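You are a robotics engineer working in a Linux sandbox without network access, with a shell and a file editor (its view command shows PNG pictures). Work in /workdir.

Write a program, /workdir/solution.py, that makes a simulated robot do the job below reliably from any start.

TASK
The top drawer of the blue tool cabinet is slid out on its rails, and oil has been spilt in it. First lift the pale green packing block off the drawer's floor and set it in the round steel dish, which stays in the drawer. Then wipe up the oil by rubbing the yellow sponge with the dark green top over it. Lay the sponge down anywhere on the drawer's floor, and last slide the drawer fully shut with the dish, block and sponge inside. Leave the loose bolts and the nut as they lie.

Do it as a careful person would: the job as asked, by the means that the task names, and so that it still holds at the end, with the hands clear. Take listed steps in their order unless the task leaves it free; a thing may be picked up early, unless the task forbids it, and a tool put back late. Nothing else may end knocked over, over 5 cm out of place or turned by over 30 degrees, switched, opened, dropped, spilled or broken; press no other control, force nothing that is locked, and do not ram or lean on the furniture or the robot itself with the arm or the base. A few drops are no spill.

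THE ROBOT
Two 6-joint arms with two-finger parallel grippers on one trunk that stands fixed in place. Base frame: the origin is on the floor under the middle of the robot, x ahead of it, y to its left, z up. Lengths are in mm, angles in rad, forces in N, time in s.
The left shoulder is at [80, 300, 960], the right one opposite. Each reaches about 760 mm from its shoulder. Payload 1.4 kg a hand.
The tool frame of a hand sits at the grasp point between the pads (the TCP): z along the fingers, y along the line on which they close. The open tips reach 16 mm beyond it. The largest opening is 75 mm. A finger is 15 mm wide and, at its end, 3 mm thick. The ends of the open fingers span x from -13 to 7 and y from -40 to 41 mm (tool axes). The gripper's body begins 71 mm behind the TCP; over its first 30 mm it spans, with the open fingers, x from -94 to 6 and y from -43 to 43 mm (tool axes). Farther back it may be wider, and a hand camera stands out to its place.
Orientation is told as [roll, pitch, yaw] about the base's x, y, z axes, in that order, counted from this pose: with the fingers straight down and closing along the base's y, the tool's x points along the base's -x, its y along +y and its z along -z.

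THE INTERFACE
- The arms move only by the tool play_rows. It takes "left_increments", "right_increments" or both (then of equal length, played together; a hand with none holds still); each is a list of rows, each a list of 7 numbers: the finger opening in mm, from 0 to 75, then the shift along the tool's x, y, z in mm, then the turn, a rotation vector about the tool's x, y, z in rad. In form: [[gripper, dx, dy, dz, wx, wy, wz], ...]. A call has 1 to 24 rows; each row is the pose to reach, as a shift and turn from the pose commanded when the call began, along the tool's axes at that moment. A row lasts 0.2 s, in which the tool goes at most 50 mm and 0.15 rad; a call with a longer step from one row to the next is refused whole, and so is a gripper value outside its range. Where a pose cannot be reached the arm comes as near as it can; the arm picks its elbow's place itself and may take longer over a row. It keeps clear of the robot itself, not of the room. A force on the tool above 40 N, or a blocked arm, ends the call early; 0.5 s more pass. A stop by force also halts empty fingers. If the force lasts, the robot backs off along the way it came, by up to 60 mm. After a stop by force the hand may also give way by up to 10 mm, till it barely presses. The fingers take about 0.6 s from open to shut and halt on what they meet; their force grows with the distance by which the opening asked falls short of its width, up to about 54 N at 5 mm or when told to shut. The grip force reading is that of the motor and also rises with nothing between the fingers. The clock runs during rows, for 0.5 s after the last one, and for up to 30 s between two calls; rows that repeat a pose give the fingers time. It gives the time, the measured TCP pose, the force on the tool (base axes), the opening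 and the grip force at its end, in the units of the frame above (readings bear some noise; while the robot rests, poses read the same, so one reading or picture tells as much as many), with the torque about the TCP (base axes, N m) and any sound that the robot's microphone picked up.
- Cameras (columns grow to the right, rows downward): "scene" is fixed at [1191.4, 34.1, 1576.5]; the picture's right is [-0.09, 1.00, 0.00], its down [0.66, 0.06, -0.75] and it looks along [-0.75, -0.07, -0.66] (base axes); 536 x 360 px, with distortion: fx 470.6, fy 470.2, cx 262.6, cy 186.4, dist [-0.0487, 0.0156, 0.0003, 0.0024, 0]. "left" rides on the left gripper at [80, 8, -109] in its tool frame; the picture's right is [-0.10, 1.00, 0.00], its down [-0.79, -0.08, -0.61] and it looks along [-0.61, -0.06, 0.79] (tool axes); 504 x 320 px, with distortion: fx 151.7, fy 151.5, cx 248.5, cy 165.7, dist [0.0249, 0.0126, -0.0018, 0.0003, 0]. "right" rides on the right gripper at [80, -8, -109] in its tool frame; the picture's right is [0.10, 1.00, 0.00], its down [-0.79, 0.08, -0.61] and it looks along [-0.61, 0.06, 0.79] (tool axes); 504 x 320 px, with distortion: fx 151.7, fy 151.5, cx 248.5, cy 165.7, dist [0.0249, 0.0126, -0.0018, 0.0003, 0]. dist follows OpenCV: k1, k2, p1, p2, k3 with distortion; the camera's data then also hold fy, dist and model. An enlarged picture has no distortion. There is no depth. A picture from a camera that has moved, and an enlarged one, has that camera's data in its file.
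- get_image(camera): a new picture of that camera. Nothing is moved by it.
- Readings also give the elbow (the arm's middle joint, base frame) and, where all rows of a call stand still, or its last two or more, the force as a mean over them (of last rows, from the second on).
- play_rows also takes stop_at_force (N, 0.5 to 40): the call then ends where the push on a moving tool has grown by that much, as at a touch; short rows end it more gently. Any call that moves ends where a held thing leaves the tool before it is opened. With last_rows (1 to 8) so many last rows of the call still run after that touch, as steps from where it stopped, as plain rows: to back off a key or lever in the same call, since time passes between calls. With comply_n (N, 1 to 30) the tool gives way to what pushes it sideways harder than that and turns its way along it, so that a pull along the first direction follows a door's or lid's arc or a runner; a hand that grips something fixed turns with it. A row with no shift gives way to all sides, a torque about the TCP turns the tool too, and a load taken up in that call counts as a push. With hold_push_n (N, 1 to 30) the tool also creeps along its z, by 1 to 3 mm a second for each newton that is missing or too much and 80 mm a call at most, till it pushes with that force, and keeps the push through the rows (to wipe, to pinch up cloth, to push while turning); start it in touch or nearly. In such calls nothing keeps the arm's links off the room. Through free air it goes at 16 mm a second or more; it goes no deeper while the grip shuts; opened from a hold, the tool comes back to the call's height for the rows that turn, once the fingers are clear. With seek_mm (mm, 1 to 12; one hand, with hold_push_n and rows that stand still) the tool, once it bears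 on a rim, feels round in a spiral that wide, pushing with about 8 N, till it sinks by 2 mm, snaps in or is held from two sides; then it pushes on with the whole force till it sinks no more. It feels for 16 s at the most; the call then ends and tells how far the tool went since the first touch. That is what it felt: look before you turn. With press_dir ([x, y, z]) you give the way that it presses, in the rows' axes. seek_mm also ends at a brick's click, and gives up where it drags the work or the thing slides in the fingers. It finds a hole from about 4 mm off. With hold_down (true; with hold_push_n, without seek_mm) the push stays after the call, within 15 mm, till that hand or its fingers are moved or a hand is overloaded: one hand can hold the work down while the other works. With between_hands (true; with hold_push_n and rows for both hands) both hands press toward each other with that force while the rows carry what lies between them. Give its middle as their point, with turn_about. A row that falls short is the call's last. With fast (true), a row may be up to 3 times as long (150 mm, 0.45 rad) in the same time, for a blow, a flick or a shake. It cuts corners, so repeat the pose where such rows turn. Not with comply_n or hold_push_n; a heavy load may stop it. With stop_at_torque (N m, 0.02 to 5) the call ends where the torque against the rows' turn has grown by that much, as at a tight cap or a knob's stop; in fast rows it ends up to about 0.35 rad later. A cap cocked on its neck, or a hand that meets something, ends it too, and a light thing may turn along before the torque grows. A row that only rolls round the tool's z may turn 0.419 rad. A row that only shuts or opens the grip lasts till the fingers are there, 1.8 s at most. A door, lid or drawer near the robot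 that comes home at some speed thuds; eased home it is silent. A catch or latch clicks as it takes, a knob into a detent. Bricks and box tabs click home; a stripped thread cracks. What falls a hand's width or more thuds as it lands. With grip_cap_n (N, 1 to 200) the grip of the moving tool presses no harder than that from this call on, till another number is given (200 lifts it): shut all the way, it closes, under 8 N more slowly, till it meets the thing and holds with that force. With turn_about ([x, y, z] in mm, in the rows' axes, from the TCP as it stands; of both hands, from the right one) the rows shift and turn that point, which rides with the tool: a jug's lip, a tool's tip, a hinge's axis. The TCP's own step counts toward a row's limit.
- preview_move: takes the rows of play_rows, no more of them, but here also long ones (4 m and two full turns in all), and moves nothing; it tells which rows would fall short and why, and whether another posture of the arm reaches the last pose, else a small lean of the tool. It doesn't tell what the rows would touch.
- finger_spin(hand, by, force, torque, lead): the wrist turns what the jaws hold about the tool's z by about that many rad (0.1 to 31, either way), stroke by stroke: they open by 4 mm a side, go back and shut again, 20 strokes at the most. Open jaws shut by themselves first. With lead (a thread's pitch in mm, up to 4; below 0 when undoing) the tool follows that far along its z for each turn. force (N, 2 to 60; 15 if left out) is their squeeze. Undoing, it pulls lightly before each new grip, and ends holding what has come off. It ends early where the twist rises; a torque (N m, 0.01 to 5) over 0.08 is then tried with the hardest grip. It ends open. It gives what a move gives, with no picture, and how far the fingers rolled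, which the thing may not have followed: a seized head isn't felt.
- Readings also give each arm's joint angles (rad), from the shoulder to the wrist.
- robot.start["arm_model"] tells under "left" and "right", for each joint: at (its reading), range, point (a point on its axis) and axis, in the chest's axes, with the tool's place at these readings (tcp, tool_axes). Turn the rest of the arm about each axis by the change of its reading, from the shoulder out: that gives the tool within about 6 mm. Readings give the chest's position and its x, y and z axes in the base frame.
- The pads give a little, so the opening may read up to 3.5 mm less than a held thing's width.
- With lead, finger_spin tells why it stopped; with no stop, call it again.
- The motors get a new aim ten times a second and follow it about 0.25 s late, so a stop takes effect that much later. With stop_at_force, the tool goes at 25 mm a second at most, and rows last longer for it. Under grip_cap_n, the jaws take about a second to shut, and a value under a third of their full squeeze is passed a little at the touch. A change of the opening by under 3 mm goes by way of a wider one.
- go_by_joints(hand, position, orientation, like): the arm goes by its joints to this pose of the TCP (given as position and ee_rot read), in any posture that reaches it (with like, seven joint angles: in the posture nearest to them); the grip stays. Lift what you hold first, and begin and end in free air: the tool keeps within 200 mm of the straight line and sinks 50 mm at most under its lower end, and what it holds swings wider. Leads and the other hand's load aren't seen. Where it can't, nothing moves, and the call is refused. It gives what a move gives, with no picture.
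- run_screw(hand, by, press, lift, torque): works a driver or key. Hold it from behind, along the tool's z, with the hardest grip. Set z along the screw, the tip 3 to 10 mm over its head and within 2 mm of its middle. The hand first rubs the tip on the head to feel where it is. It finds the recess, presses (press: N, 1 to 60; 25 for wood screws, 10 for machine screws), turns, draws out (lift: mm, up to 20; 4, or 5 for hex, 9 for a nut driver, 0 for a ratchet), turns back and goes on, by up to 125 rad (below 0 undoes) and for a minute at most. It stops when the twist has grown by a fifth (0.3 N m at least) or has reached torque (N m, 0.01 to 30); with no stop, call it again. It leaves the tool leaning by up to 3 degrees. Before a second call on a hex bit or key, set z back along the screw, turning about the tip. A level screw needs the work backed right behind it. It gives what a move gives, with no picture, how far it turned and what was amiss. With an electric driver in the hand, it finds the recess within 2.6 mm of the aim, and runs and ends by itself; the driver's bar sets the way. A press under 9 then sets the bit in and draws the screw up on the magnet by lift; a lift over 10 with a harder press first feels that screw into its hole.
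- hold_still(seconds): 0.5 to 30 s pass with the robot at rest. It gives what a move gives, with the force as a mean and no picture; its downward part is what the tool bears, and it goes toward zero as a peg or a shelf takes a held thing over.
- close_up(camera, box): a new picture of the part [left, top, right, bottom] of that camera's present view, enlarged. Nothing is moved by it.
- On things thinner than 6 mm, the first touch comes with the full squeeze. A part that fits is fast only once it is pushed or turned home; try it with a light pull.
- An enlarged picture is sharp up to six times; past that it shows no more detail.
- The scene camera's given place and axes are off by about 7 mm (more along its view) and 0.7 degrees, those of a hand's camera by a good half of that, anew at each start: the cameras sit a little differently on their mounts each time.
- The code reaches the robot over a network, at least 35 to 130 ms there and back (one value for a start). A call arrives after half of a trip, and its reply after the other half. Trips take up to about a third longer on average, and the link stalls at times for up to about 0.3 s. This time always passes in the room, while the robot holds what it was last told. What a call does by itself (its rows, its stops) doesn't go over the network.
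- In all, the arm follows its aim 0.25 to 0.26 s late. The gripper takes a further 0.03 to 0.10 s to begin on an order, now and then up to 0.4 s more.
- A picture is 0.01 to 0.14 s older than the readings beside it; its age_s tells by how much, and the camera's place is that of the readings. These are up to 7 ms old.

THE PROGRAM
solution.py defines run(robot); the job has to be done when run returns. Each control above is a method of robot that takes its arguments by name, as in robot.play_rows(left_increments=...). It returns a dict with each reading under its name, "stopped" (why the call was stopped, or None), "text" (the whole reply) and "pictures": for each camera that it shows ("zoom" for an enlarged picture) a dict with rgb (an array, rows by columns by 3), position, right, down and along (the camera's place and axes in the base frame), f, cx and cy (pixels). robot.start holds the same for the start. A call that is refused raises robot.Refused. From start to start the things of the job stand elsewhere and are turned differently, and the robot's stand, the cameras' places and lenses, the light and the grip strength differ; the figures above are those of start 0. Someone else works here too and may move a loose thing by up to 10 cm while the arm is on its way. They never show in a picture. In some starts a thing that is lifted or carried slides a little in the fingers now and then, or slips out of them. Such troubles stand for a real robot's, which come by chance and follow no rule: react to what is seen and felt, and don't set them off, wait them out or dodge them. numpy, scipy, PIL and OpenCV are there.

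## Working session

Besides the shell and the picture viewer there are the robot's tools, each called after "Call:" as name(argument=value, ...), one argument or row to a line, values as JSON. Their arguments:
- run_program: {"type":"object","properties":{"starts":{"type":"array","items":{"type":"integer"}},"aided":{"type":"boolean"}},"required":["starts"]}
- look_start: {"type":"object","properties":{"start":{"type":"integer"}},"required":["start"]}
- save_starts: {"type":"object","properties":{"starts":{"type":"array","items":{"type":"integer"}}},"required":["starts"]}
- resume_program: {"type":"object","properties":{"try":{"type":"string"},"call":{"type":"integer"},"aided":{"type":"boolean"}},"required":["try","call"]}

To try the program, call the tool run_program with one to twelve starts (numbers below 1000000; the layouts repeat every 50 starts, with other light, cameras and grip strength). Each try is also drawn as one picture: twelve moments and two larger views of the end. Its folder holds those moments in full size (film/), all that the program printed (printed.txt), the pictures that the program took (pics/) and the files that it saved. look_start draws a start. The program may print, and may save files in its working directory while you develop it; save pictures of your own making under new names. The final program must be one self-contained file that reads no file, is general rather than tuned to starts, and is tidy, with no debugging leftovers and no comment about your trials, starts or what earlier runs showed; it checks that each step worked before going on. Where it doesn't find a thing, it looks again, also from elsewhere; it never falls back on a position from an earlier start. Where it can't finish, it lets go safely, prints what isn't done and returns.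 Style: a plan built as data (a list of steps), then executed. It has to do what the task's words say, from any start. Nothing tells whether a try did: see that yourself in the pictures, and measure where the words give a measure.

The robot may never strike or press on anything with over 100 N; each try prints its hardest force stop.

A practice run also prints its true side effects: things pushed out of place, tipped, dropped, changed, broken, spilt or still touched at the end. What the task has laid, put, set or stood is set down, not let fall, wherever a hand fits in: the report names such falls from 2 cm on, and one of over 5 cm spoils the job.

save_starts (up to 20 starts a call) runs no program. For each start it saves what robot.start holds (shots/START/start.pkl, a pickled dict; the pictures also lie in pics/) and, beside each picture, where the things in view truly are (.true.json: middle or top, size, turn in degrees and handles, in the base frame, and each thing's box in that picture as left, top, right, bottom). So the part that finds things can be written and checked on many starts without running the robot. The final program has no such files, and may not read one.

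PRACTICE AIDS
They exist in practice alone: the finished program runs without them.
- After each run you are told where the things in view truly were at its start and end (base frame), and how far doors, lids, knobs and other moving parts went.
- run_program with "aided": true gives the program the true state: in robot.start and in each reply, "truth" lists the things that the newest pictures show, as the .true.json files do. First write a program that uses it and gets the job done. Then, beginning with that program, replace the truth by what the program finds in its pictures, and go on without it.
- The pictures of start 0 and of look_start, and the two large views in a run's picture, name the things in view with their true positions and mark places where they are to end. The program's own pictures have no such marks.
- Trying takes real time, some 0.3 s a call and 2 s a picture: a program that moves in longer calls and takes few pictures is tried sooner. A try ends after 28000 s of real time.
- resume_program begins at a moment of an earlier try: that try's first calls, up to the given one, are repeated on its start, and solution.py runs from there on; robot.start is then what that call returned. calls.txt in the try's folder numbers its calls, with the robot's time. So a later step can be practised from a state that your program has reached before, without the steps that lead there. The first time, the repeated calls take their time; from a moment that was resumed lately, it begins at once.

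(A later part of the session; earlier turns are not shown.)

```bash
cd /workdir/dev; cat see.py arm.py
```

```text
def corners(low, high):
    return np.array([[x, y, z] for x in (low[0], high[0]) for y in (low[1], high[1]) for z in (low[2], high[2])], float)


def slab(length, width, radius, heights):
    """Corner points of a rounded rectangle at each of the heights."""
    angle = np.radians([[a + b for b in (0, 45, 90)] for a in (0, 90, 180, 270)])
    centre = np.array([[1, 1], [-1, 1], [-1, -1], [1, -1]]) * [length / 2 - radius, width / 2 - radius]
    flat = (centre[:, None] + radius * np.stack([np.cos(angle), np.sin(angle)], -1)).reshape(-1, 2)
    return np.vstack([np.c_[flat, np.full(len(flat), z)] for z in heights])


SHAPES = {"block": np.vstack([corners((-36, -20, 0), (36, 20, 0)), corners((-30, -14, 16), (30, 14, 16))])[::2],
          "sponge": slab(92, 62, 7, (25, 31))}


def refine(residuals, guess, steps, sigmas, scale, rounds=8, expected=None):
    """Robust least squares, with a prior of the given widths round the guess."""
    x, prior = np.array(guess, float), 1 / np.square(sigmas)
    expected = x.copy() if expected is None else expected
    for _ in range(rounds):
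        error = residuals(x) / scale
        slope = np.stack([(residuals(x + h) - residuals(x - h)) / (2 * scale * h.sum()) for h in np.diag(steps)], 1)
        weight = 1 / (1 + error ** 2) ** 1.5 * min(1.0, 150 / len(error))
        x -= np.linalg.solve(slope.T @ (slope * weight[:, None]) + np.diag(prior),
                             slope.T @ (error * weight) + prior * (x - expected))
    return x


def blocked(eye, points, boxes):
    """Whether a box lies on the line from the eye to each point."""
    hit = np.zeros(np.broadcast(eye, points).shape[:-1], bool)
    way = points - eye + 1e-6
    for low, high in boxes:
        first, second = (low - eye) / way, (high - eye) / way
        hit |= np.maximum(np.minimum(first, second).max(-1), 0) < np.minimum(np.maximum(first, second).min(-1), 1)
    return hit


class View:
    """A picture freed of distortion and colour cast, with its camera."""

    def __init__(self, picture):
        rgb, self.f, self.centre = picture["rgb"], picture["f"], np.array([picture["cx"], picture["cy"]])
        self.axes = np.array([picture["right"], picture["down"], picture["along"]], float)
        self.position = np.array(picture["position"], float)
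        if picture.get("dist") is not None:
            lens = np.array([[self.f, 0, self.centre[0]], [0, self.f, self.centre[1]], [0, 0, 1]])
            true_lens = lens.copy()
            true_lens[1, 1] = picture.get("fy", self.f)
            maps = cv2.initUndistortRectifyMap(true_lens, np.array(picture["dist"], float), None, lens, rgb.shape[1::-1], cv2.CV_32F)
            rgb = cv2.remap(rgb, *maps, cv2.INTER_LINEAR, borderMode=cv2.BORDER_REPLICATE)
        self.rgb = rgb
        colour = cv2.GaussianBlur(rgb.astype(np.float32), (0, 0), 0.7)
        self.light = colour.mean(2)
        grey = (self.light > 25) & (self.light < 230) & (np.ptp(colour, axis=2) < 0.22 * self.light)
        if grey.sum() > 500:
            colour /= np.median(colour[grey] / self.light[grey, None], 0)
        red, green, blue = np.moveaxis(np.log(colour + 8), 2, 0)
        self.green, self.blue = green - red, blue - green
        self.covered = np.zeros(self.light.shape, np.uint8)

    def corrected(self, tilt, shift):
        view = copy.copy(self)
        view.axes, view.position = self.axes @ turn(tilt).T, self.position + shift
        return view

    def depth(self, points):
        return (points - self.position) @ self.axes[2]

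    def project(self, points):
        seen = (points - self.position) @ self.axes.T
        return seen[..., :2] / np.maximum(seen[..., 2:], 1) * self.f + self.centre

    def onto(self, pixels, height):
        way = (pixels - self.centre) / self.f @ self.axes[:2] + self.axes[2]
        return self.position + way * ((height - self.position[2]) / np.minimum(way[..., 2:], -1e-3))

    def sample(self, image, pixels, outside=0.0):
        grid = pixels.reshape(-1, pixels.shape[-2], 2).astype(np.float32)
        return cv2.remap(image, grid, None, cv2.INTER_LINEAR, borderValue=outside).reshape(pixels.shape[:-1])

    def cover(self, groups, margin):
        """Mark the outline of each group of balls as hidden."""
        ring = about_z(np.arange(8) * np.pi / 4)[:, :, 0] @ self.axes
        for balls in groups:
            points = (balls[:, None, :3] + ring * (balls[:, 3, None, None] + margin)).reshape(-1, 3)
            points = points[self.depth(points) > 15]
            if len(points) > 2:
                cv2.fillConvexPoly(self.covered, cv2.convexHull(self.project(points).astype(np.int32)), 1)

    def shows(self, points, drawer, margin=4.0):
        """Whether each point is in the picture, behind neither the robot nor the furniture."""
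        boxes = np.vstack([SLIDING, STANDING[:1]]) + np.array([[-margin], [margin]])
        pixels = self.project(points)
        inside = np.all((pixels > 2) & (pixels < np.array(self.light.shape[::-1]) - 3), -1)
        free = self.sample(self.covered, pixels) == 0
        return inside & free & ~blocked(drawer.local(self.position), drawer.local(points), boxes)

    def blueness(self):
        return np.where(self.blue > 0.02, np.clip((self.blue + self.green - 0.12) / 0.24, 0, 1), 0).astype(np.float32)


def paint_cabinet(view, drawer, slid=0.0):
    """How blue each pixel would be, with the drawer slid in that far."""
    inner, outer = 204 - slid, 219 - slid
    parts = [[(((-600, -338, 500), (-162, 338, 950)), 255), (((-600, -342, 933), (FACE, 342, 960)), 255),
              (((-600, -330, 960), (-164, 330, 960)), 0), (((-164, -342, 960), (FACE, 342, 969)), 255),
              (((-550, 330, 960), (FACE, 342, 969)), 255), (((-550, -342, 960), (FACE, -330, 969)), 255)],
             [(((-162, -304, 790), (max(inner, -162), 304, 897)), 0)],
             [(((inner, -315, 789), (outer, 315, 931)), 255)], [(((outer, -298, 912), (HANDLE - slid, 298, 927)), 0)]]
    if drawer.local(view.position)[0] > -162:
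        parts[0].insert(1, (((-162, -304, 790), (-162, 304, 933)), 0))
    nearest = int(np.searchsorted([-162, max(inner, -162), outer], drawer.local(view.position)[0]))
    rows, columns = view.light.shape
    canvas = np.zeros((3 * rows, 3 * columns), np.uint8)
    for index in [*range(nearest), *range(3, nearest, -1), nearest]:
        for box, value in parts[index]:
            outline = (view.project(drawer.world(corners(*box))) * 3 + 1) * 16
            cv2.fillConvexPoly(canvas, cv2.convexHull(outline.astype(np.int32)), value, cv2.LINE_8, 4)
    return cv2.resize(canvas, (columns, rows), interpolation=cv2.INTER_AREA).astype(np.float32) / 255


def find_drawer(view):
    """The open drawer, from the blue edges of its front and of the cabinet's top; None if they don't show."""
    blue, cell = view.blueness(), 6
    grid = np.stack(np.meshgrid(np.arange(-300, 1500, cell), np.arange(-1000, 1000, cell), indexing="ij"), -1)
    flat = {z: cv2.GaussianBlur(view.sample(blue, view.project(np.dstack([grid, np.full(grid.shape[:2], z)]))), (0, 0), 1)
            for z in (930, 968)}
    across, back = np.arange(-300, 301, 30), np.arange(-200, -450, -30)
    marks = ([(211, v, 930, 1) for v in across] + [(243, v, 930, -1) for v in across[::2]]
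             + [(-158, v, 968, 1) for v in across] + [(-195, v, 968, -1) for v in across[::2]]
             + [(u, v, 968, 1) for u in back for v in (-336, 336)] + [(u, v, 968, -0.5) for u in back for v in (-305, 305)]
             + [(211, v, 930, w) for v, w in ((-308, 2), (308, 2), (-345, -2), (345, -2))])
    marks, best = np.array(marks, float), (0, None)
    for heading in np.radians(np.arange(90, 270, 2)):
        shifts = np.rint((marks[:, :3] @ about_z(heading).T)[:, :2] / cell).astype(int)
        score = sum(w * flat[int(z)][110 + i:190 + i, 105 + j:230 + j] for (i, j), (_, _, z, w) in zip(shifts, marks))
        if score.max() > best[0]:
            i, j = np.unravel_index(score.argmax(), score.shape)
            best = (score.max(), [*grid[110 + i, 105 + j], heading])
    if best[1] is None:
        return None
    guess = x = np.r_[best[1], 0, 0, 0]

    def painted(x, blur):
        return cv2.GaussianBlur(paint_cabinet(view.corrected([x[3], x[4], 0], x[5] * UP), Drawer(*x[:3])), (0, 0), blur)

    for blur in (4.0, 2.0, 1.2):
        edges = (np.abs(painted(x, blur) - 0.5) < 0.47) & (view.covered == 0)
        if edges.sum() < 500:
            return None
        seen = cv2.GaussianBlur(blue, (0, 0), blur)[edges]
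        x = refine(lambda x: painted(x, blur)[edges] - seen, x, [1.5, 1.5, 0.004, 0.002, 0.002, 1.5],
                   [50, 50, 0.1, 0.008, 0.008, 6], 0.2, 5, guess)
    near = (np.abs(painted(x, 4.0) - 0.5) < 0.48) & (view.covered == 0)
    find_drawer.score=np.corrcoef(painted(x, 1.0)[near], blue[near])[0, 1]
    if not np.corrcoef(painted(x, 1.0)[near], blue[near])[0, 1] > 0.55:
        return None
    return Drawer(*x[:3]), np.array([x[3], x[4], 0]), x[5] * UP


class Sighting:
    """Where a thing lies, and the lean and height error of the hand whose camera saw it."""

    def __init__(self, x, shown):
        self.centre, self.yaw, self.shown = np.array([x[0], x[1], FLOOR]), x[2], shown
        self.lean, self.rise = np.array([x[3], x[4], 0.0]), x[5]


def green_patches(view, name):
    """Masks of the patches with the block's pale green or the sponge's dark green, largest first."""
    tint = view.blue + 0.61 * view.green
    smooth = cv2.GaussianBlur(np.where(view.green > 0.07, tint, 0), (0, 0), 1.5)
    greenish = (view.blue < -0.15 * view.green) & (view.light > 14)
    mask = greenish & ((view.green > 0.085) & (smooth > -0.008) if name == "block" else (view.green > 0.15) & (smooth < 0.008))
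    mask = cv2.morphologyEx(mask.astype(np.uint8), cv2.MORPH_OPEN, np.ones((3, 3)))
    count, labels, stats, _ = cv2.connectedComponentsWithStats(mask)
    for index in 1 + np.argsort(-stats[1:, 4])[:6]:
        patch = labels == index
        if stats[index, 4] > 40 and (np.median(view.green[patch]) < 0.28 if name == "block" else np.median(tint[patch]) < -0.02):
            yield patch


def find_thing(view, drawer, name, tcp=None, base=0.0):
    """Fit the outline of the block or the sponge; with a hand's TCP, the error of that hand's pose is fitted too."""
    shape, pivot = SHAPES[name], view.position if tcp is None else tcp
    level = FLOOR + base + shape[:, 2].mean()
    sigmas = [300, 300, 3] + ([1e-6] * 3 if tcp is None else [0.05, 0.05, 5])
    inner = np.stack(np.meshgrid(np.linspace(-.85, .85, 9), np.linspace(-.7, .7, 5), [1.0]), -1).reshape(-1, 3) * shape.max(0)

    def placed(points, x):
        return (points @ about_z(x[2]).T + [x[0], x[1], FLOOR + base - x[5]] - pivot) @ turn([x[3], x[4], 0]) + pivot

    best = (0.55, None)
    for patch in green_patches(view, name):
        middle = view.onto(np.argwhere(patch).mean(0)[::-1], level)
        u, v, _ = drawer.local(middle)
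        if not (FACE - 30 < u < FRONT + 30 and abs(v) < SIDE + 30):
            continue
        edge = max(cv2.findContours(patch.astype(np.uint8), cv2.RETR_EXTERNAL, cv2.CHAIN_APPROX_NONE)[0], key=len)[:, 0]
        edge = edge[::len(edge) // 150 + 1].astype(float)
        edge = edge[view.shows(view.onto(edge, level), drawer)]
        if len(edge) < 15:
            continue
        size = view.depth(middle) / view.f

        def outside(x):
            hull = cv2.convexHull(view.project(placed(shape, x)).astype(np.float32))[:, 0].astype(float)
            normal = (np.roll(hull, -1, 0) - hull)[:, ::-1] * [1, -1]
            normal /= np.linalg.norm(normal, axis=1, keepdims=True)
            return (edge @ normal.T - (hull * normal).sum(1)).max(1) * size

        steps, scale = [0.3, 0.3, 0.005, 0.003, 0.003, 0.3], max(1.0, 0.8 * size)
        starts = [refine(lambda x: outside(np.r_[x, 0, 0, 0]), [*middle[:2], yaw], steps[:3], sigmas[:3], 6.0, 5)
                  for yaw in np.arange(4) * np.pi / 4]
        for guess in sorted(starts, key=lambda x: np.abs(outside(np.r_[x, 0, 0, 0])).mean())[:2]:
            x = refine(outside, np.r_[guess, 0, 0, 0], steps, sigmas, scale, 10)
            top = placed(inner, x)
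            shown = view.shows(top, drawer, 0)
            if shown.mean() > 0.3:
                filled = view.sample(patch.astype(np.float32), view.project(top))[shown].mean()
                match = filled * np.mean(1 / (1 + (outside(x) / (3 * scale)) ** 2))
                if match > best[0]:
                    best = (match, Sighting(x, shown.mean()))
                    best[1].match = match
    return best[1]


def find_dish(view, drawer, near=None, reach=130):
    """The middle of the dish, from the round edge of its rim; None if no such edge stands out."""
    shade = np.log(cv2.GaussianBlur(view.light, (0, 0), 1) + 25)
    spokes = about_z(np.arange(60) * np.pi / 30)[:, :, 0]

    def score(centres, width):
        rim = centres[:, None] + (DISH_RADIUS - 1) * spokes + DISH_HEIGHT * UP
        shown = view.shows(rim, drawer)
        ring = np.array([view.sample(shade, view.project(rim + k * width * spokes)) for k in (-1, 0, 1)])
        slide = width * np.cross(UP, spokes)
        along = np.abs(view.sample(shade, view.project(rim + slide)) - view.sample(shade, view.project(rim - slide)))
        edge = np.clip((np.abs(np.diff(ring, axis=0)).sum(0) - along) / 0.25, 0, 1)
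        return (edge * shown).sum(1) / np.maximum(shown.sum(1), 30)

    def mesh(us, vs):
        return np.stack(np.meshgrid(us, vs, [0.0]), -1).reshape(-1, 3)

    centres = drawer.world(mesh(np.arange(FACE + 50, FRONT - 55, 4), np.arange(55 - SIDE, SIDE - 55, 4)) + FLOOR * UP)
    if near is not None:
        centres = centres[np.linalg.norm(centres - near, axis=1) < reach]
    centres = centres[score(centres, 5).argmax()] + mesh(np.arange(-5, 6), np.arange(-5, 6))
    scores = score(centres, 4)
    find_dish.score = scores.max()
    return centres[scores.argmax()] if scores.max() > 0.55 else None


class Setback(Exception):
    """A step went wrong; it may be tried afresh."""


class Hand:
    """One arm. Its poses are told in the scene camera's frame, from which its readings differ by `shift`."""

    def __init__(self, robot, side):
        self.robot, self.side, self.kin = robot, side, Kinematics(robot.start, side)
        self.opening, self.load = OPEN, np.zeros((0, 4))
        self.shift, self.mount = np.zeros(3), np.zeros(3)
        self.note(robot.start)

    def note(self, reply):
        pos, self.rot = tool_pose(reply, self.side)
        self.pos, self.force = pos - self.shift, np.array(reply[self.side + "_force"])
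        self.width, self.squeeze = reply[self.side + "_width"], reply[self.side + "_finger_force"]
        self.text = reply.get("text", "")

    def register(self, change):
        self.shift, self.pos, self.kin.base = self.shift + change, self.pos - change, self.kin.base - change

    def clearance(self, site, pos, rot, opening=None):
        """Per pose: the least gap (mm) to the furniture and the dish, and the room (rad) left in the joints."""
        balls = np.vstack([hand_balls(self.opening if opening is None else opening), self.load])
        posture, room = self.kin.inverse(pos, rot)
        _, elbow, pitch, wrist = np.moveaxis(self.kin.joints(posture), -2, 0)
        arm = np.stack([wrist, pitch, 0.7 * pitch + 0.3 * elbow], -2)
        points = np.concatenate([pos[..., None, :] + balls[:, :3] @ np.swapaxes(rot, -1, -2), arm], -2)
        gap = box_distance(site.drawer.local(points), np.vstack([SLIDING, STANDING]))
        if site.dish is not None:
            gap = np.minimum(gap, np.hypot(np.linalg.norm((points - site.dish)[..., :2], axis=-1) - DISH_RADIUS + 2,
                                           np.maximum(points[..., 2] - FLOOR - DISH_HEIGHT, 0)))
        gap = np.minimum(gap, np.where(np.r_[balls[:, 2] < -30, [True] * 3], points[..., 2] - FLOOR, np.inf))
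        sizes = np.r_[balls[:, 3] + 0.05 * np.linalg.norm(balls[:, [0, 2]], axis=1), [ARM_RADIUS] * 3]
        return (gap - sizes).min(-1), room

    def play(self, positions, rotations=None, push=None, **options):
        """Pass through these poses, pressing down with `push` newtons if given."""
        positions = np.atleast_2d(positions)
        rotations = np.broadcast_to(self.rot if rotations is None else rotations, (len(positions), 3, 3))
        pos, rot = self.pos, self.rot
        for first in range(0, len(positions), 24):
            places, axes = positions[first:first + 24], rotations[first:first + 24]
            rows = np.c_[np.full(len(places), self.opening), (places - pos) @ rot, Rotation.from_matrix(rot.T @ axes).as_rotvec()]
            if push:
                options.update(hold_push_n=push, press_dir=(-UP @ rot).tolist())
            reply = self.robot.play_rows(**{self.side + "_increments": rows.tolist()}, **options)
            self.note(reply)
            if reply["stopped"]:
                raise Setback(f"the {self.side} arm stopped: {reply['stopped']}")
            pos, rot = places[-1], axes[-1]

    def line(self, pos, rot=None, step=15.0, **options):
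        spin = Rotation.from_matrix((self.rot if rot is None else rot) @ self.rot.T).as_rotvec()
        count = int(max(np.linalg.norm(pos - self.pos) / step, np.linalg.norm(spin) * 180 / step)) + 1
        share = np.arange(1, count + 1)[:, None] / count
        self.play(self.pos + share * (pos - self.pos), turn(share * spin) @ self.rot, **options)

    def settle(self, pos, rot):
        """Go to a pose and work off what friction and sag leave of the way."""
        for _ in range(5):
            self.line(pos, rot)
            if np.linalg.norm((pos - self.pos) * [1, 1, 0.4]) < 1.5:
                break

    def grip(self, opening, rows=3):
        self.opening = opening
        self.play([self.pos] * rows)

    def route(self, site, goal, margin=25.0):
        """Go to a posture by the joints, with the shoulder raised wherever the way would pass too near."""
        here = self.kin.inverse(self.pos, self.rot)[0]
        share, lifts = np.linspace(0, 1, 31), np.arange(0, 0.7, 0.02)
        direct, raised = here + share[:, None] * (goal - here), np.array([0, -1, 0, 0, 0, 0])
        gap = self.clearance(site, *self.kin.forward(direct[:, None] + lifts[:, None] * raised))[0]
        need = np.minimum(margin, np.minimum(gap[0, 0] + 300 * share, gap[-1, 0] + 300 * share[::-1]) - 2)
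        lift = np.where(gap < need[:, None], lifts + lifts[1], 0).max(1)
        lift = np.minimum(np.maximum.accumulate(lift), np.maximum.accumulate(lift[::-1])[::-1])
        path = np.vstack([here, direct + lift[:, None] * raised, goal])
        pos, rot = self.kin.forward(path)
        turned = Rotation.from_matrix(rot[1:] @ np.swapaxes(rot[:-1], 1, 2)).magnitude()
        rows = np.r_[0, np.cumsum(np.maximum(np.linalg.norm(np.diff(pos, axis=0), axis=1) / 28, turned / 0.1))]
        at = np.linspace(0, rows[-1], int(rows[-1]) + 3)[1:]
        self.play(*self.kin.forward(np.stack([np.interp(at, rows, joint) for joint in path.T], 1)))
```

```bash
cd /workdir/dev; cat common.py lib.py pinch0.py f5.py t2.py; ls /workdir/runs | tail -50
```

```text
import pickle, numpy as np, json, cv2
from scipy.spatial.transform import Rotation as Rot
def load(s): return pickle.load(open(f'/workdir/shots/{s}/start.pkl','rb'))
def truth(s,cams=('left','right','scene')):
    T={}
    for c in cams:
        for x in json.load(open(f'/workdir/shots/{s}/pics/000_{c}.true.json'))['things']: T[x['name']+('' if x['name']!='bolt' else str(x['centre']))]=x
    return T
def dframe(T):
    I=T['top tool cabinet drawer inside']; D=T['top tool cabinet drawer']
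    a=np.array(D['axis']); a/=np.linalg.norm(a); 
    R=np.array([a,np.cross([0,0,1],a),[0,0,1]]).T
    return R,np.array([I['top'][0],I['top'][1],0.])
def proj(p,P,d=None):
    R=np.array([p['right'],p['down'],p['along']]); c=np.array(p['position'],float)
    if d is not None:
        R=R@Rot.from_rotvec(d[:3]).as_matrix().T; c=c+d[3:]
    X=(np.asarray(P,float)-c)@R.T
    x=X[...,0]/X[...,2];y=X[...,1]/X[...,2]
    if 'dist' in p:
        k1,k2,p1,p2,_=p['dist']; r=x*x+y*y; g=1+k1*r+k2*r*r
        x,y=x*g+2*p1*x*y+p2*(r+2*x*x), y*g+p1*(r+2*y*y)+2*p2*x*y
    return np.stack([x*p['f']+p['cx'],y*p.get('fy',p['f'])+p['cy']],-1)
from common import *
import time,sys,types,os
rad=np.radians;deg=np.degrees
SRC=''.join(open(f'/workdir/dev/{n}.py').read() for n in os.environ.get('MODS','kin geo see arm').split())
exec(SRC)
def setup(s):
    S=load(s);T=truth(s);R,o=dframe(T); dr=Drawer(o[0],o[1],np.arctan2(R[1,0],R[0,0]))
    site=types.SimpleNamespace(drawer=dr,dish=np.array(T['steel parts dish']['centre'])*[1,1,0]+[0,0,795])
    H={k:Hand(types.SimpleNamespace(start=S),k) for k in('left','right')}
    sp=T['sponge'];C=np.array(sp['corners']);e=max([C[1]-C[0],C[2]-C[1]],key=lambda x:np.linalg.norm(x[:2]))
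    fl=lambda c:np.array([c[0],c[1],795.])
    return site,H,(fl(T['packing block']['centre']),rad(T['packing block']['yaw'])),(fl(sp['centre']),np.arctan2(e[1],e[0]))

PAD = np.array([[x, y, z] for y in (-0.5, 0.5) for z, back in ((16, -11), (6, -16), (-4, -22), (-14, -30)) for x in np.linspace(back, 7, 4)])


def straddle(centre, yaw, size, pos, rot, opening):
    """How far the pads stay from a box as they come down, and how much of it they then have between them."""
    half, axes = np.array([size[0] / 2, size[1] / 2, size[2]]), about_z(yaw)
    pads = (pos[..., None, :] + (PAD * [1, opening, 1]) @ np.swapaxes(rot, -1, -2) - centre) @ axes
    beyond = np.abs(pads) - half + [5, 5, 0]
    gap = np.maximum(np.linalg.norm(np.maximum(beyond[..., :2], 0), axis=-1) - 5, 2 * beyond[..., 2]).min(-1)
    middle, way = (pos + apply(rot, [-2, 0, 10]) - centre) @ axes, rot[..., 1] @ axes + 1e-6
    first, second = (-half - middle) / way, (half - [0, 0, 4] - middle) / way
    chord = np.minimum(np.maximum(first, second).min(-1), opening / 2) - np.maximum(np.minimum(first, second).max(-1), -opening / 2)
    return gap, chord


def plan_pinch(h, site, c, yaw, count=1000):
    A = about_z(yaw)
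    def parts(x):
        r = tool_axes(yaw + x[:, 0], x[:, 1], x[:, 2]); return over(c + np.c_[x[:, 3:5], 0 * x[:, 0]] @ A.T, r, 0, 0) * [1, 1, 0] + (FLOOR + 2 + tip_depth(r, 0) + np.abs(r[:, 2, 1]) * x[:, 5] / 2)[:, None] * UP, r
    def terms(x):
        p, r = parts(x); W = x[:, 5]
        g, m = h.clearance(site, p, r, plan_pinch.W); m = np.minimum(m, h.kin.inverse(p + [0, 0, 30], r)[1])
        land, chord = straddle(c, yaw, SPONGE, p, r, plan_pinch.W)
        mis = np.degrees(np.arcsin(np.abs(r[..., 1] @ A[:, 0])))
        return g, m, land, chord, mis
    def f(x):
        g, m, land, chord, mis = terms(x)
        return np.minimum(g, 12) + 2*np.minimum(g-4,0) + np.minimum(m, 0) * 300 + 3 * np.minimum(land - 6, 0) + np.minimum(chord - 36, 0) - np.maximum(mis - 50, 0) - (np.degrees(x[:, 2]) / 12) ** 2 - (np.degrees(x[:, 1]) / 35) ** 2
    best = None
    for plan_pinch.W in (75,58):
        W = plan_pinch.W
        x, v = search(f, [-np.pi, -1.05, -.5, -45, -30, W], [np.pi, 1.05, .5, 45, 30, W])
        if best is None or v > best[0]: best = (v, x, W, [y[0] for y in parts(x[None])], [round(float(t[0]), 1) for t in terms(x[None])])
    return best
import os; os.environ['MODS']='kin geo arm pinch0'
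from lib import *
def sc(h,site,p,r,w,up=30):
    g,m=h.clearance(site,p,r,w); m=np.minimum(m,h.kin.inverse(p+[0,0,up],r)[1]); return np.minimum(g,15)+2*np.minimum(g-4,0)+np.minimum(m,0)*300,g,m
for s in range(int(sys.argv[1]),50,2):
    site,H,(c,yaw),_=setup(s); dr=site.drawer; a=about_z(yaw)[:,0]; res=[]; dish=site.dish
    for n,h in H.items():
        def parts(x):
            rot=tool_axes(yaw+x[:,0],x[:,1],x[:,2]); p=over(c+x[:,3:4]*a,rot,50,1)
            M=turn(np.c_[x[:,5:7],0*x[:,0]])@about_z(x[:,4]); V=np.array([[i,j,0] for i in(-36,36) for j in(-20,20)])@about_z(yaw).T
            c2=np.c_[dish[:2]+x[:,7:9],FLOOR+2-(V@np.swapaxes(M,1,2))[...,2].min(1)]
            return p,rot,c2+apply(M,p-c),M@rot
        def f(x):
            p,r,p2,r2=parts(x); pick,pl=sc(h,site,p,r,54)[0],sc(h,site,p2,r2,48,50)[0]; mis=deg(np.arcsin(np.abs(np.sin(x[:,0]))))
            return np.minimum(pick,pl)+.2*(pick+pl)-(deg(x[:,1])/25)**2-(deg(x[:,2])/6)**2-(mis/7)**2-(x[:,3]/12)**2-(deg(x[:,5])**2+deg(x[:,6])**2)/100-(x[:,7]**2+x[:,8]**2)/64-x[:,4]**2*.3
        hi=np.r_[rad([180,60,15]),24,np.pi,.35,.35,14,14]; x,v=search(f,-hi+np.r_[1.57,[0]*8],hi+np.r_[1.57,[0]*8]); p,r,p2,r2=parts(x[None])
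        res.append((round(v),n[0],deg(x[:3]).round(),x[3].round(),deg(x[4:7]).round(),x[7:].round(),np.round([sc(h,site,p,r,54)[1][0],sc(h,site,p2,r2,48)[1][0]]),np.round([sc(h,site,p,r,54)[2][0],sc(h,site,p2,r2,48)[2][0]],2)))
    print(s,*max(res,key=lambda x:x[0]),flush=True)
from common import *
import time,sys
exec(open('kin.py').read()+open('geo.py').read()+open('see.py').read())
def groups(S):
    G=[]
    for side in('left','right'):
        k=Kinematics(S,side); p,r=tool_pose(S,side); J=k.joints(k.inverse(p,r)[0]); B=hand_balls(75); B=np.c_[B[:,:3]@r.T+p,B[:,3]]; n=len(FINGER)
        G+=[B[:n],B[n:2*n],B[2*n:-4],B[-4:]]+[np.c_[J[i:i+2],[42,42]] for i in range(3)]
    return G
for s in range(int(sys.argv[1]),50,2):
    S=load(s);T=truth(s);R,o=dframe(T); t0=time.time(); v=View(S['pictures']['scene']); v.cover(groups(S),10); d=find_drawer(v); t1=time.time()
    if d is None: print(s,'no drawer'); continue
    d,ti,sh=d; v=v.corrected(ti,sh)
    out=f"{s:2d} dr {(d.origin-o)[:2].round().astype(int)} {np.degrees(d.heading-np.arctan2(R[1,0],R[0,0])%(2*np.pi)):.1f} c{find_drawer.score:.2f}"
    for n,N in(('block','packing block'),('sponge','sponge')):
        f=find_thing(v,d,n); t=T[N]
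        if f is None: out+=f' | {n} NONE'; continue
        if n=='block': yaw=np.radians(t['yaw'])
        else: C=np.array(t['corners']);e=max([C[1]-C[0],C[2]-C[1]],key=lambda x:np.linalg.norm(x[:2])); yaw=np.arctan2(e[1],e[0])
        out+=f" | {(d.local(f.centre)-(t['centre']-o)@R)[:2].round().astype(int)} {(np.degrees(f.yaw-yaw)+90)%180-90:.0f} m{f.match:.2f} s{f.shown:.1f}"
    c=find_dish(v,d); out+=f" | dish {None if c is None else (d.local(c)-(T['steel parts dish']['centre']-o)@R)[:2].round().astype(int)} {find_dish.score:.2f}"
    print(out,flush=True)
print(t1-t0,time.time()-t1)
002_start1
005_start24
006_start1
006_start18
006_start29
006_start37
006_start41
006_start9
007_start15
008_start12
008_start17
008_start18
008_start21
008_start26
008_start4
009_start1
009_start18
009_start4
009_start9
010_start1
010_start18
010_start33
010_start7
011_start2
012_start2
013_start1
013_start18
013_start31
013_start41
013_start9
014_start1
014_start18
015_start18
015_start41
016_start1
016_start18
```

```bash
cd /workdir/dev; cat exp2.py; echo ------; cat exp4.py; echo -----; cat exp8.py; echo ----; cat t4.py vo.py
```

```text
import pickle
rad=np.radians;deg=np.degrees
class Hand:
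    def __init__(s,robot,side):
        s.robot,s.side=robot,side; s.kin=Kinematics(robot.start,side); s.opening=75.; s.note(robot.start)
    def note(s,r):
        s.pos,s.rot=tool_pose(r,s.side); s.force=np.array(r[s.side+'_force']); s.width=r[s.side+'_width']; s.reply=r
    def play(s,P,R=None,**kw):
        P=np.atleast_2d(P); R=np.broadcast_to(s.rot if R is None else R,(len(P),3,3)); p0,r0=s.pos,s.rot
        for i in range(0,len(P),24):
            rows=np.c_[np.full(len(P[i:i+24]),s.opening),(P[i:i+24]-p0)@r0,Rotation.from_matrix(r0.T@R[i:i+24]).as_rotvec()]
            k=dict(kw)
            if 'press_dir' in k: k['press_dir']=(r0.T@k['press_dir']).tolist()
            r=s.robot.play_rows(**{s.side+'_increments':rows.tolist()},**k); s.note(r); p0,r0=P[i:i+24][-1],R[i:i+24][-1]
            if r['stopped']: return r['stopped']
    def line(s,pos,rot=None,step=15,**kw):
        rot=s.rot if rot is None else rot; w=Rotation.from_matrix(rot@s.rot.T).as_rotvec()
        n=int(max(np.linalg.norm(pos-s.pos)/step,np.linalg.norm(w)/.08))+1; t=np.arange(1,n+1)[:,None]/n
        return s.play(s.pos+t*(pos-s.pos),turn(t*w)@s.rot,**kw)
    def settle(s,pos,rot):
        for _ in range(4):
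            e=pos-s.pos
            if np.linalg.norm(e)<1.5: break
            s.line(pos,rot)
    def grip(s,w,**kw):
        s.opening=w; return s.play([s.pos]*2,**kw)
    def route(s,dr,dish,q1,margin=25):
        q0=s.kin.inverse(s.pos,s.rot)[0]; t=np.linspace(0,1,31); Q=q0+t[:,None]*(q1-q0); L=np.arange(0,.62,.02); e=np.array([0,-1,0,0,0,0])
        P,R,_=s.kin.forward(Q[:,None]+L[:,None]*e); g=clearance(s.kin,dr,dish,P,R,s.opening)[0]
        need=np.minimum(margin,np.minimum(g[0,0]-2+t*300,g[-1,0]-2+(1-t)*300))
        bad=g<need[:,None]; lift=np.where(bad,L+.02,0).max(1)
        lift=np.minimum(np.maximum.accumulate(lift),np.maximum.accumulate(lift[::-1])[::-1])
        Q=np.vstack([q0,Q+lift[:,None]*e,q1]); P,R,_=s.kin.forward(Q)
        d=np.maximum(np.linalg.norm(np.diff(P,axis=0),axis=1)/28,Rotation.from_matrix(R[1:]@np.swapaxes(R[:-1],1,2)).magnitude()/.1); d=np.r_[0,np.cumsum(d)]
        n=int(d[-1])+2; u=np.arange(1,n+1)/n*d[-1]; Q=np.stack([np.interp(u,d,q) for q in Q.T],1); P,R,_=s.kin.forward(Q)
        st=s.play(P,R); s.log(f'route lift {lift.max():.2f} gap {clearance(s.kin,dr,dish,P,R,s.opening)[0].min():.0f} {st}',P[-1])
    def log(s,m,ref=None):
        print(m,'| t',s.reply['t'],s.pos.round(1),'' if ref is None else ('err',(s.pos-ref).round(1).tolist()),'F',s.force,'w',s.width,s.reply[s.side+'_finger_force'])
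def sc(k,dr,dish,p,r,w,up=50):
    g,m=clearance(k,dr,dish,p,r,w); m=np.minimum(m,k.inverse(p+[0,0,up],r)[1]); return np.minimum(g,15)+np.minimum(m,0)*300
def run(robot):
    out=[]; T={t['name']:t for t in robot.start['truth']}
    def see(tag,cam,c=None,h=80,hand=None):
        r=robot.get_image(camera=cam); p=r['pictures'][cam]; T.update({t['name']:t for t in r['truth']}); z=None
        if c is not None:
            x=np.array([p['right'],p['down'],p['along']])@(c-p['position']); u=x[:2]/x[2]*p['f']+[p['cx'],p['cy']]; h=h/x[2]*p['f']; H,W=p['rgb'].shape[:2]
            z=robot.close_up(camera=cam,box=[int(x) for x in[max(0,u[0]-1.5*h),max(0,u[1]-h),min(W,u[0]+1.5*h),min(H,u[1]+h)]])['pictures']['zoom']
        out.append(dict(tag=tag,cam=cam,pic=p,zoom=z,T=dict(T),pose=hand and (hand.pos,hand.rot,hand.width))); pickle.dump(out,open('out.pkl','wb'))
    I=T['top tool cabinet drawer inside']; a=T['top tool cabinet drawer']['axis']; dr=Drawer(I['top'][0],I['top'][1],np.arctan2(a[1],a[0]))
    H={s:Hand(robot,s) for s in('left','right')}; dish=np.array(T['steel parts dish']['centre'])
    def park(h): h.route(dr,dish,np.array([.3 if h.side=='left' else -.3,-.35,1.95,1.1,0,0]))
    for h in H.values(): h.line(h.pos+[0,0,40]); park(h)
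    oil=dr.world([95,0,FLOOR]); see('parked','scene',oil,150)
    B=T['packing block']; c=np.array(B['centre']); yaw=rad(B['yaw']); a=about_z(yaw)[:,0]; res=[]
    for h in H.values():
      for flip in (0,np.pi):
        def parts(x):
            rot=tool_axes(yaw+flip+x[:,2],x[:,0],x[:,1]); p=over(c+x[:,3:4]*a,rot,50,1)
            M=turn(np.c_[x[:,5:7],0*x[:,0]])@about_z(x[:,4]); V=np.array([[i,j,-8] for i in(-36,36) for j in(-20,20)])@about_z(yaw).T
            c2=np.c_[dish[:2]+x[:,7:9],FLOOR+2-(V@np.swapaxes(M,1,2))[...,2].min(1)]
            return p,rot,c2+apply(M,p-c),M@rot
        def f(x):
            p,r,p2,r2=parts(x); pick,pl=sc(h.kin,dr,dish,p,r,56),sc(h.kin,dr,dish,p2,r2,50)
            return np.minimum(pick,pl)+.2*(pick+pl)-(deg(x[:,0])/25)**2-(deg(x[:,1])/6)**2-(deg(x[:,2])/8)**2-(x[:,3]/12)**2-(deg(x[:,5])**2+deg(x[:,6])**2)/100-(x[:,7]**2+x[:,8]**2)/64-x[:,4]**2*.3
        hi=np.r_[rad([60,15,20]),20,np.pi,.35,.35,14,14]; x,v=search(f,-hi,hi,800); res.append((v,h,x,[y[0] for y in parts(x[None])]))
    v,h,x,(p,r,p2,r2)=max(res,key=lambda x:x[0]); print(h.side,v,x.round(2))
    h.opening=58; h.route(dr,dish,h.kin.inverse(p+[0,0,50],r)[0]); h.settle(p+[0,0,50],r); h.log('hover',p+[0,0,50]); see('block50',h.side,c,60,h)
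    h.line(p+[0,0,22],r); h.settle(p+[0,0,22],r); h.log('low',p+[0,0,22]); see('block22',h.side,c,60,h)
    for i in range(13): h.line(h.pos-[0,0,3]); h.log('step',p)
    h.line(h.pos+[0,0,40]); h.settle(p+[0,0,30],r); h.line(p+[0,0,15],r); h.log('pre',p)
    st=h.line(p-[0,0,20],r,step=3,stop_at_force=6); h.log(f'touch {st}',p)
    h.grip(0); h.log('shut',p); see('blockheld0',h.side,c,60,h)
    h.line(h.pos+[0,0,65]); h.log('lifted',p); see('blockheld',h.side,h.pos,60,h); print(T['packing block'],c)
    h.route(dr,dish,h.kin.inverse(p2+[0,0,55],r2)[0],15); h.settle(p2+[0,0,55],r2); see('dish',h.side,dish,110,h)
    h.line(p2+[0,0,15],r2); st=h.line(p2-[0,0,20],r2,step=3,stop_at_force=6); h.log(f'touch {st}',p2); see('placed',h.side,dish,110,h); print(T['packing block'],dish)
    h.grip(52); h.line(h.pos+[0,0,65]); see('released',h.side,dish,110,h); print(T['packing block']); park(h)
    see('parked2','scene',oil,150)
    sp=T['sponge'];C=np.array(sp['corners']);e=max([C[1]-C[0],C[2]-C[1]],key=lambda x:np.linalg.norm(x[:2])); yaw=np.arctan2(e[1],e[0]); c=np.array(sp['centre']); res=[]
    for h in H.values():
      for flip in (0,np.pi):
        def f(x):
            rot=tool_axes(yaw+flip+0*x[:,0],x[:,0],x[:,1]); pick=sc(h.kin,dr,dish,over(c,rot,75,8),rot,75); r2=about_z(x[:,2])@rot
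            pl=np.min([sc(h.kin,dr,dish,over(dr.world([95+a,b,0]),r2,40,8),r2,40,30) for a,b in((20,40),(20,-40),(-20,40),(-20,-40))],0)
            return np.minimum(pick,pl)+.2*(pick+pl)-(deg(x[:,0])/25)**2-(deg(x[:,1])/6)**2-x[:,2]**2*.3
        hi=rad([60,20,180]); x,v=search(f,-hi,hi,500); res.append((v,h,x,tool_axes(yaw+flip,x[0],x[1])))
    v,h,x,r=max(res,key=lambda x:x[0]); print(h.side,v,x.round(2)); p=over(c,r,75,8); r2=about_z(x[2])@r
    h.opening=75; h.route(dr,dish,h.kin.inverse(p+[0,0,55],r)[0]); h.settle(p+[0,0,55],r); see('sponge55',h.side,c,75,h)
    h.line(p+[0,0,35],r); h.settle(p+[0,0,35],r); see('sponge35',h.side,c,75,h)
    h.line(p,r,step=6); h.settle(p,r); h.log('at sponge',p); see('sponge0',h.side,c,75,h)
    for w in(55,45,35): h.grip(w); h.log('grip')
    see('sponge held',h.side,c,75,h); h.line(h.pos+[0,0,35]); h.log('lifted',p); see('lifted','scene',h.pos,80,h); print(T['sponge'])
    p2=over(oil,r2,40,8); h.route(dr,dish,h.kin.inverse(p2+[0,0,25],r2)[0],10); h.settle(p2+[0,0,25],r2); see('over oil',h.side,oil,90,h)
    h.line(p2+[0,0,3],r2); h.log('down',p2); h.play([h.pos]*8,hold_push_n=5,press_dir=-UP); h.log('pressed',p2); print(h.reply['text'].split('\n')[-3:])
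    for k in range(3):
        t=np.arange(1,25)/24*4*np.pi; P=p2+np.c_[20*np.sin(t),35*np.sin(t+.8),0*t]@dr.axes.T; P[:,2]=h.pos[2]
        st=h.play(P,r2,hold_push_n=5,press_dir=-UP); h.log(f'rub {st}',p2); see('rub','scene',oil,90,h); print(T['sponge']['centre'],T['sponge']['top_z'])
    h.line(h.pos+[0,0,30]); h.route(dr,dish,h.kin.inverse(p+[0,0,25],r)[0],10); h.settle(p+[0,0,25],r); h.line(p,r); h.grip(75); h.line(h.pos+[0,0,60]); park(h); see('after','scene',oil,90,h)
    res=[]
    for h in H.values():
        def poses(x,u):
            rot=tool_axes(dr.heading+np.pi+x[:,2],-x[:,1],0*x[:,0]); return dr.world(np.c_[np.full(len(x),u),x[:,0],np.full(len(x),HANDLE_Z)])-apply(rot,[-2,0,TIP]),rot
        def f(x): return np.min([np.minimum(h.kin.inverse(*poses(x,u))[1],.3) for u in(HANDLE+35,HANDLE-200,HANDLE-TRAVEL-25)],0)*100-(x[:,0]/150)**2-(deg(x[:,1]-.9)/10)**2-(deg(x[:,2])/15)**2
        x,v=search(f,[-260,.7,-.7],[260,1.3,.7],300); res.append((v,h,x,[y[0] for y in poses(x[None],HANDLE)]))
    v,h,x,(p,r)=max(res,key=lambda x:x[0]); print(h.side,v,x.round(2)); a=dr.axes[:,0]
    h.opening=0; h.route(dr,dish,h.kin.inverse(p+35*a,r)[0]); h.settle(p+35*a,r); see('push',h.side,None,0,h)
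    for d in (-10,-60,-150,-250,-340,-360,-370,-378,-385,-392):
        st=h.line(p+d*a,r,step=8); h.log(f'push {d} {st} {(h.pos-p)@a:.1f}',p+d*a); print([l for l in h.reply['text'].split('\n') if 'sound' in l or 'hear' in l])
    see('pushed','scene',h.pos,150,h); h.line(h.pos+60*a); park(h); see('end','scene')
------

import pickle, types
rad=np.radians;deg=np.degrees
def run(robot):
    T={t['name']:t for t in robot.start['truth']}; out=[]
    I=T['top tool cabinet drawer inside']; a=T['top tool cabinet drawer']['axis']; dr=Drawer(I['top'][0],I['top'][1],np.arctan2(a[1],a[0]))
    site=types.SimpleNamespace(drawer=dr,dish=np.array(T['steel parts dish']['centre']))
    H={s:Hand(robot,s) for s in('left','right')}
    def see(tag,cam,h=None):
        r=robot.get_image(camera=cam); T.update({t['name']:t for t in r['truth']}); out.append(dict(tag=tag,cam=cam,pic=r['pictures'][cam],zoom=None,T=dict(T),pose=h and (h.pos,h.rot,h.width))); pickle.dump(out,open('out.pkl','wb'))
    def sponge():
        sp=T['sponge'];C=np.array(sp['corners']);e=max([C[1]-C[0],C[2]-C[1]],key=lambda x:np.linalg.norm(x[:2])); return np.array(sp['centre']),np.arctan2(e[1],e[0])
    def sc(h,p,r,w,up=40):
        g,m=h.clearance(site,p,r,w); m=np.minimum(m,h.kin.inverse(p+[0,0,up],r)[1]); return np.minimum(g,15)+np.minimum(m,0)*300
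    for h in H.values(): h.line(h.pos+[0,0,40]); h.route(site,np.array([.3 if h.side=='left' else -.3,-.45,2.0,1.1,0,0]))
    W=36
    for rep in range(2):
        c,yaw=sponge(); goal=dr.world([80,130,0]); d=(goal-c)*[1,1,0]; d*=min(1,60/np.linalg.norm(d)); res=[]
        for h in H.values():
          for tw in(-.7,.7):
            def f(x):
                r=tool_axes(x[:,0],x[:,1],0*x[:,0]); r2=about_z(tw)@r
                return np.minimum(sc(h,over(c,r,W,22),r,W),sc(h,over(c+d,r2,W,22),r2,W))-(deg(x[:,1])/25)**2
            x,v=search(f,[-np.pi,-1.05],[np.pi,1.05],400); res.append((v,h,x,tw))
        v,h,x,tw=max(res,key=lambda x:x[0]); r=tool_axes(x[0],x[1],0.); p=over(c,r,W,22); h.opening=W
        print(h.side,round(v,1),deg(x).round(),'sponge',dr.local(c).round(),round(deg(yaw)),'move',d.round(),round(deg(tw)))
        h.route(site,h.kin.inverse(p+[0,0,40],r)[0]); see('hover',h.side,h); c2,_=sponge(); p=p+(c2-c)*[1,1,0]; c=c2; h.settle(p+[0,0,22],r)
        h.play([h.pos]*10,push=4+2*rep); see('pressed',h.side,h); print(' pressed z',(h.pos-p).round(1),h.force,(sponge()[0]-c).round(),T['sponge'].get('top_z'))
        t=np.arange(1,21)[:,None]/20; c0=c*[1,1,0]+[0,0,h.pos[2]]; M=turn(t*[0,0,tw]); h.play(c0+t*d+apply(M,h.pos-c0),M@h.rot,push=4+2*rep)
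        see('dragged',h.side,h); c1,y1=sponge(); print(' moved',(c1-c).round(),round((deg(y1-yaw)+90)%180-90),h.force,(h.pos-p).round(1))
        h.line(h.pos+[0,0,45]); see('up',h.side,h); c1,y1=sponge(); print(' after',(c1-c).round(),round((deg(y1-yaw)+90)%180-90))
-----

import pickle, types
rad=np.radians;deg=np.degrees
def run(robot):
    T={t['name']:t for t in robot.start['truth']}; out=[]
    I=T['top tool cabinet drawer inside']; a=T['top tool cabinet drawer']['axis']; dr=Drawer(I['top'][0],I['top'][1],np.arctan2(a[1],a[0]))
    site=types.SimpleNamespace(drawer=dr,dish=np.array(T['steel parts dish']['centre']))
    H={s:Hand(robot,s) for s in('left','right')}
    def see(tag,cam,h=None):
        r=robot.get_image(camera=cam); T.update({t['name']:t for t in r['truth']}); out.append(dict(tag=tag,cam=cam,pic=r['pictures'][cam],zoom=None,T=dict(T),pose=h and (h.pos,h.rot,h.width))); pickle.dump(out,open('out.pkl','wb'))
    def sponge():
        sp=T['sponge'];C=np.array(sp['corners']);e=max([C[1]-C[0],C[2]-C[1]],key=lambda x:np.linalg.norm(x[:2])); return np.array(sp['centre']),np.arctan2(e[1],e[0])
    def sc(h,p,r,w,up=40):
        g,m=h.clearance(site,p,r,w); m=np.minimum(m,h.kin.inverse(p+[0,0,up],r)[1]); return np.minimum(g,15)+np.minimum(m,0)*300
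    for h in H.values(): h.line(h.pos+[0,0,40]); h.route(site,np.array([.3 if h.side=='left' else -.3,-.45,2.0,1.1,0,0]))
    h=H['right']; c,yaw=sponge(); c[2]=795
    v,x,W,(p,r),t=plan_pinch(h,site,c,yaw); print(W,deg(x[1:3]).round(),t); h.opening=W
    h.route(site,h.kin.inverse(p+[0,0,35],r)[0]); h.settle(p+[0,0,35],r); see('hover',h.side,h); c2,_=sponge(); print('mover',(c2-c)[:2].round())
    if np.linalg.norm((c2-c)[:2])>5: return
    c=c2
    def st(tag):
        see(tag,h.side,h); c1,y1=sponge(); print(' ',tag,'hand',((h.pos-p)@dr.axes).round(),'sponge',((c1-c)@dr.axes).round(),round((deg(y1-yaw)+90)%180-90),h.width,h.squeeze,h.force,T['top tool cabinet drawer']['now'])
    def tol(f):
        for i in range(8):
            try: return f()
            except Setback as e: print('   ',str(e)[23:80])
    for cap,d in((200,[-.1,-1,.1]),(200,[-.1,0,1])):
        h.settle(p+[0,0,35],r); h.line(p+[0,0,6],r,step=6); h.settle(p,r); h.opening=0
        tol(lambda:h.play([h.pos]*8,grip_cap_n=cap)); st(f'shut {cap} {d}')
        for k in(40,70,100,130,160,190):
            g=p+k*dr.axes@d
            def f(x):
                rr=turn(x)@r; gg,m=h.clearance(site,np.tile(g,(len(x),1)),rr,25); return np.minimum(gg,10)+300*np.minimum(m,0)-20*(x**2).sum(1)
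            x,_=search(f,[-.9]*3,[.9]*3,4)
            tol(lambda:h.line(g,turn(x)@r,step=4)); st('pull'); see('s','scene')
            if h.width<1: break
        print(T['sponge']['corners']); tol(lambda:h.grip(75)); see('rel','scene'); moved=np.linalg.norm(sponge()[0]-c)>15
        if moved: break
        h.line(h.pos*[1,1,0]+[0,0,p[2]+45]); h.route(site,h.kin.inverse(p+[0,0,35],r)[0])
    print(T['sponge'])
----
from common import *
import time,sys
exec(open('kin.py').read()+open('geo.py').read()+open('see.py').read())
o=pickle.load(open('../runs/007_start15/out.pkl','rb')); ims=[]
def hg(p,r,w):
    B=hand_balls(w); B=np.c_[B[:,:3]@r.T+p,B[:,3]]; n=len(FINGER); return [B[:n],B[n:2*n],B[2*n:-4]]
for i,e in enumerate(o):
    if e['cam']=='scene' or not e['tag'].startswith(('block','sponge')): continue
    R,oo=dframe(e['T']); d=Drawer(oo[0],oo[1],np.arctan2(R[1,0],R[0,0])); n='block' if e['tag'][0]=='b' else 'sponge'; t=e['T']['packing block' if n=='block' else n]
    p,r,w=e['pose']
    for key in('pic','zoom'):
        v=View(e[key]); v.cover(hg(p,r,w),2); f=find_thing(v,d,n,p)
        print(i,e['tag'],key,v.rgb.shape,'rel',((t['centre']-p)@r).round(),None if f is None else ((f.centre-t['centre'])[:2].round(1),round((np.degrees(f.yaw)-t.get('yaw',0)+90)%180-90,1),np.degrees(f.lean).round(1),round(f.rise,1),round(f.match,2),round(f.shown,2)))
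        im=v.rgb[:,:,::-1].copy(); im[cv2.Canny(v.covered*255,50,100)>0]=(255,0,0)
        if f is not None:
            P=(SHAPES[n]@about_z(f.yaw).T+f.centre-f.rise*UP-p)@turn(f.lean)+p
            cv2.polylines(im,[cv2.convexHull(v.project(P).astype(np.int32))],True,(0,0,255))
        im=cv2.resize(im,(480,int(480*im.shape[0]/im.shape[1])))[:320]; ims.append(cv2.copyMakeBorder(im,0,320-im.shape[0],0,0,0))
while len(ims)%4: ims.append(ims[0]*0)
cv2.imwrite('v.png',np.vstack([np.hstack(ims[i:i+4]) for i in range(0,len(ims),4)]))
from common import *
import sys
o=pickle.load(open(f'../runs/{sys.argv[1]}/out.pkl','rb')); ims=[]
sel=[int(i) for i in sys.argv[2].split(',')] if len(sys.argv)>2 else range(len(o))
for i in sel:
    e=o[i]; p=e['zoom'] or e['pic']; im=p['rgb'][:,:,::-1]; im=cv2.resize(im,(390,int(390*im.shape[0]/im.shape[1])))[:260]; im=cv2.copyMakeBorder(im,0,260-im.shape[0],0,0,0)
    cv2.putText(im,f"{i} {e['tag']}",(4,16),0,.55,(0,0,255),2); ims.append(im)
while len(ims)%4: ims.append(ims[0]*0)
cv2.imwrite('v.png',np.vstack([np.hstack(ims[i:i+4]) for i in range(0,len(ims),4)]))
```

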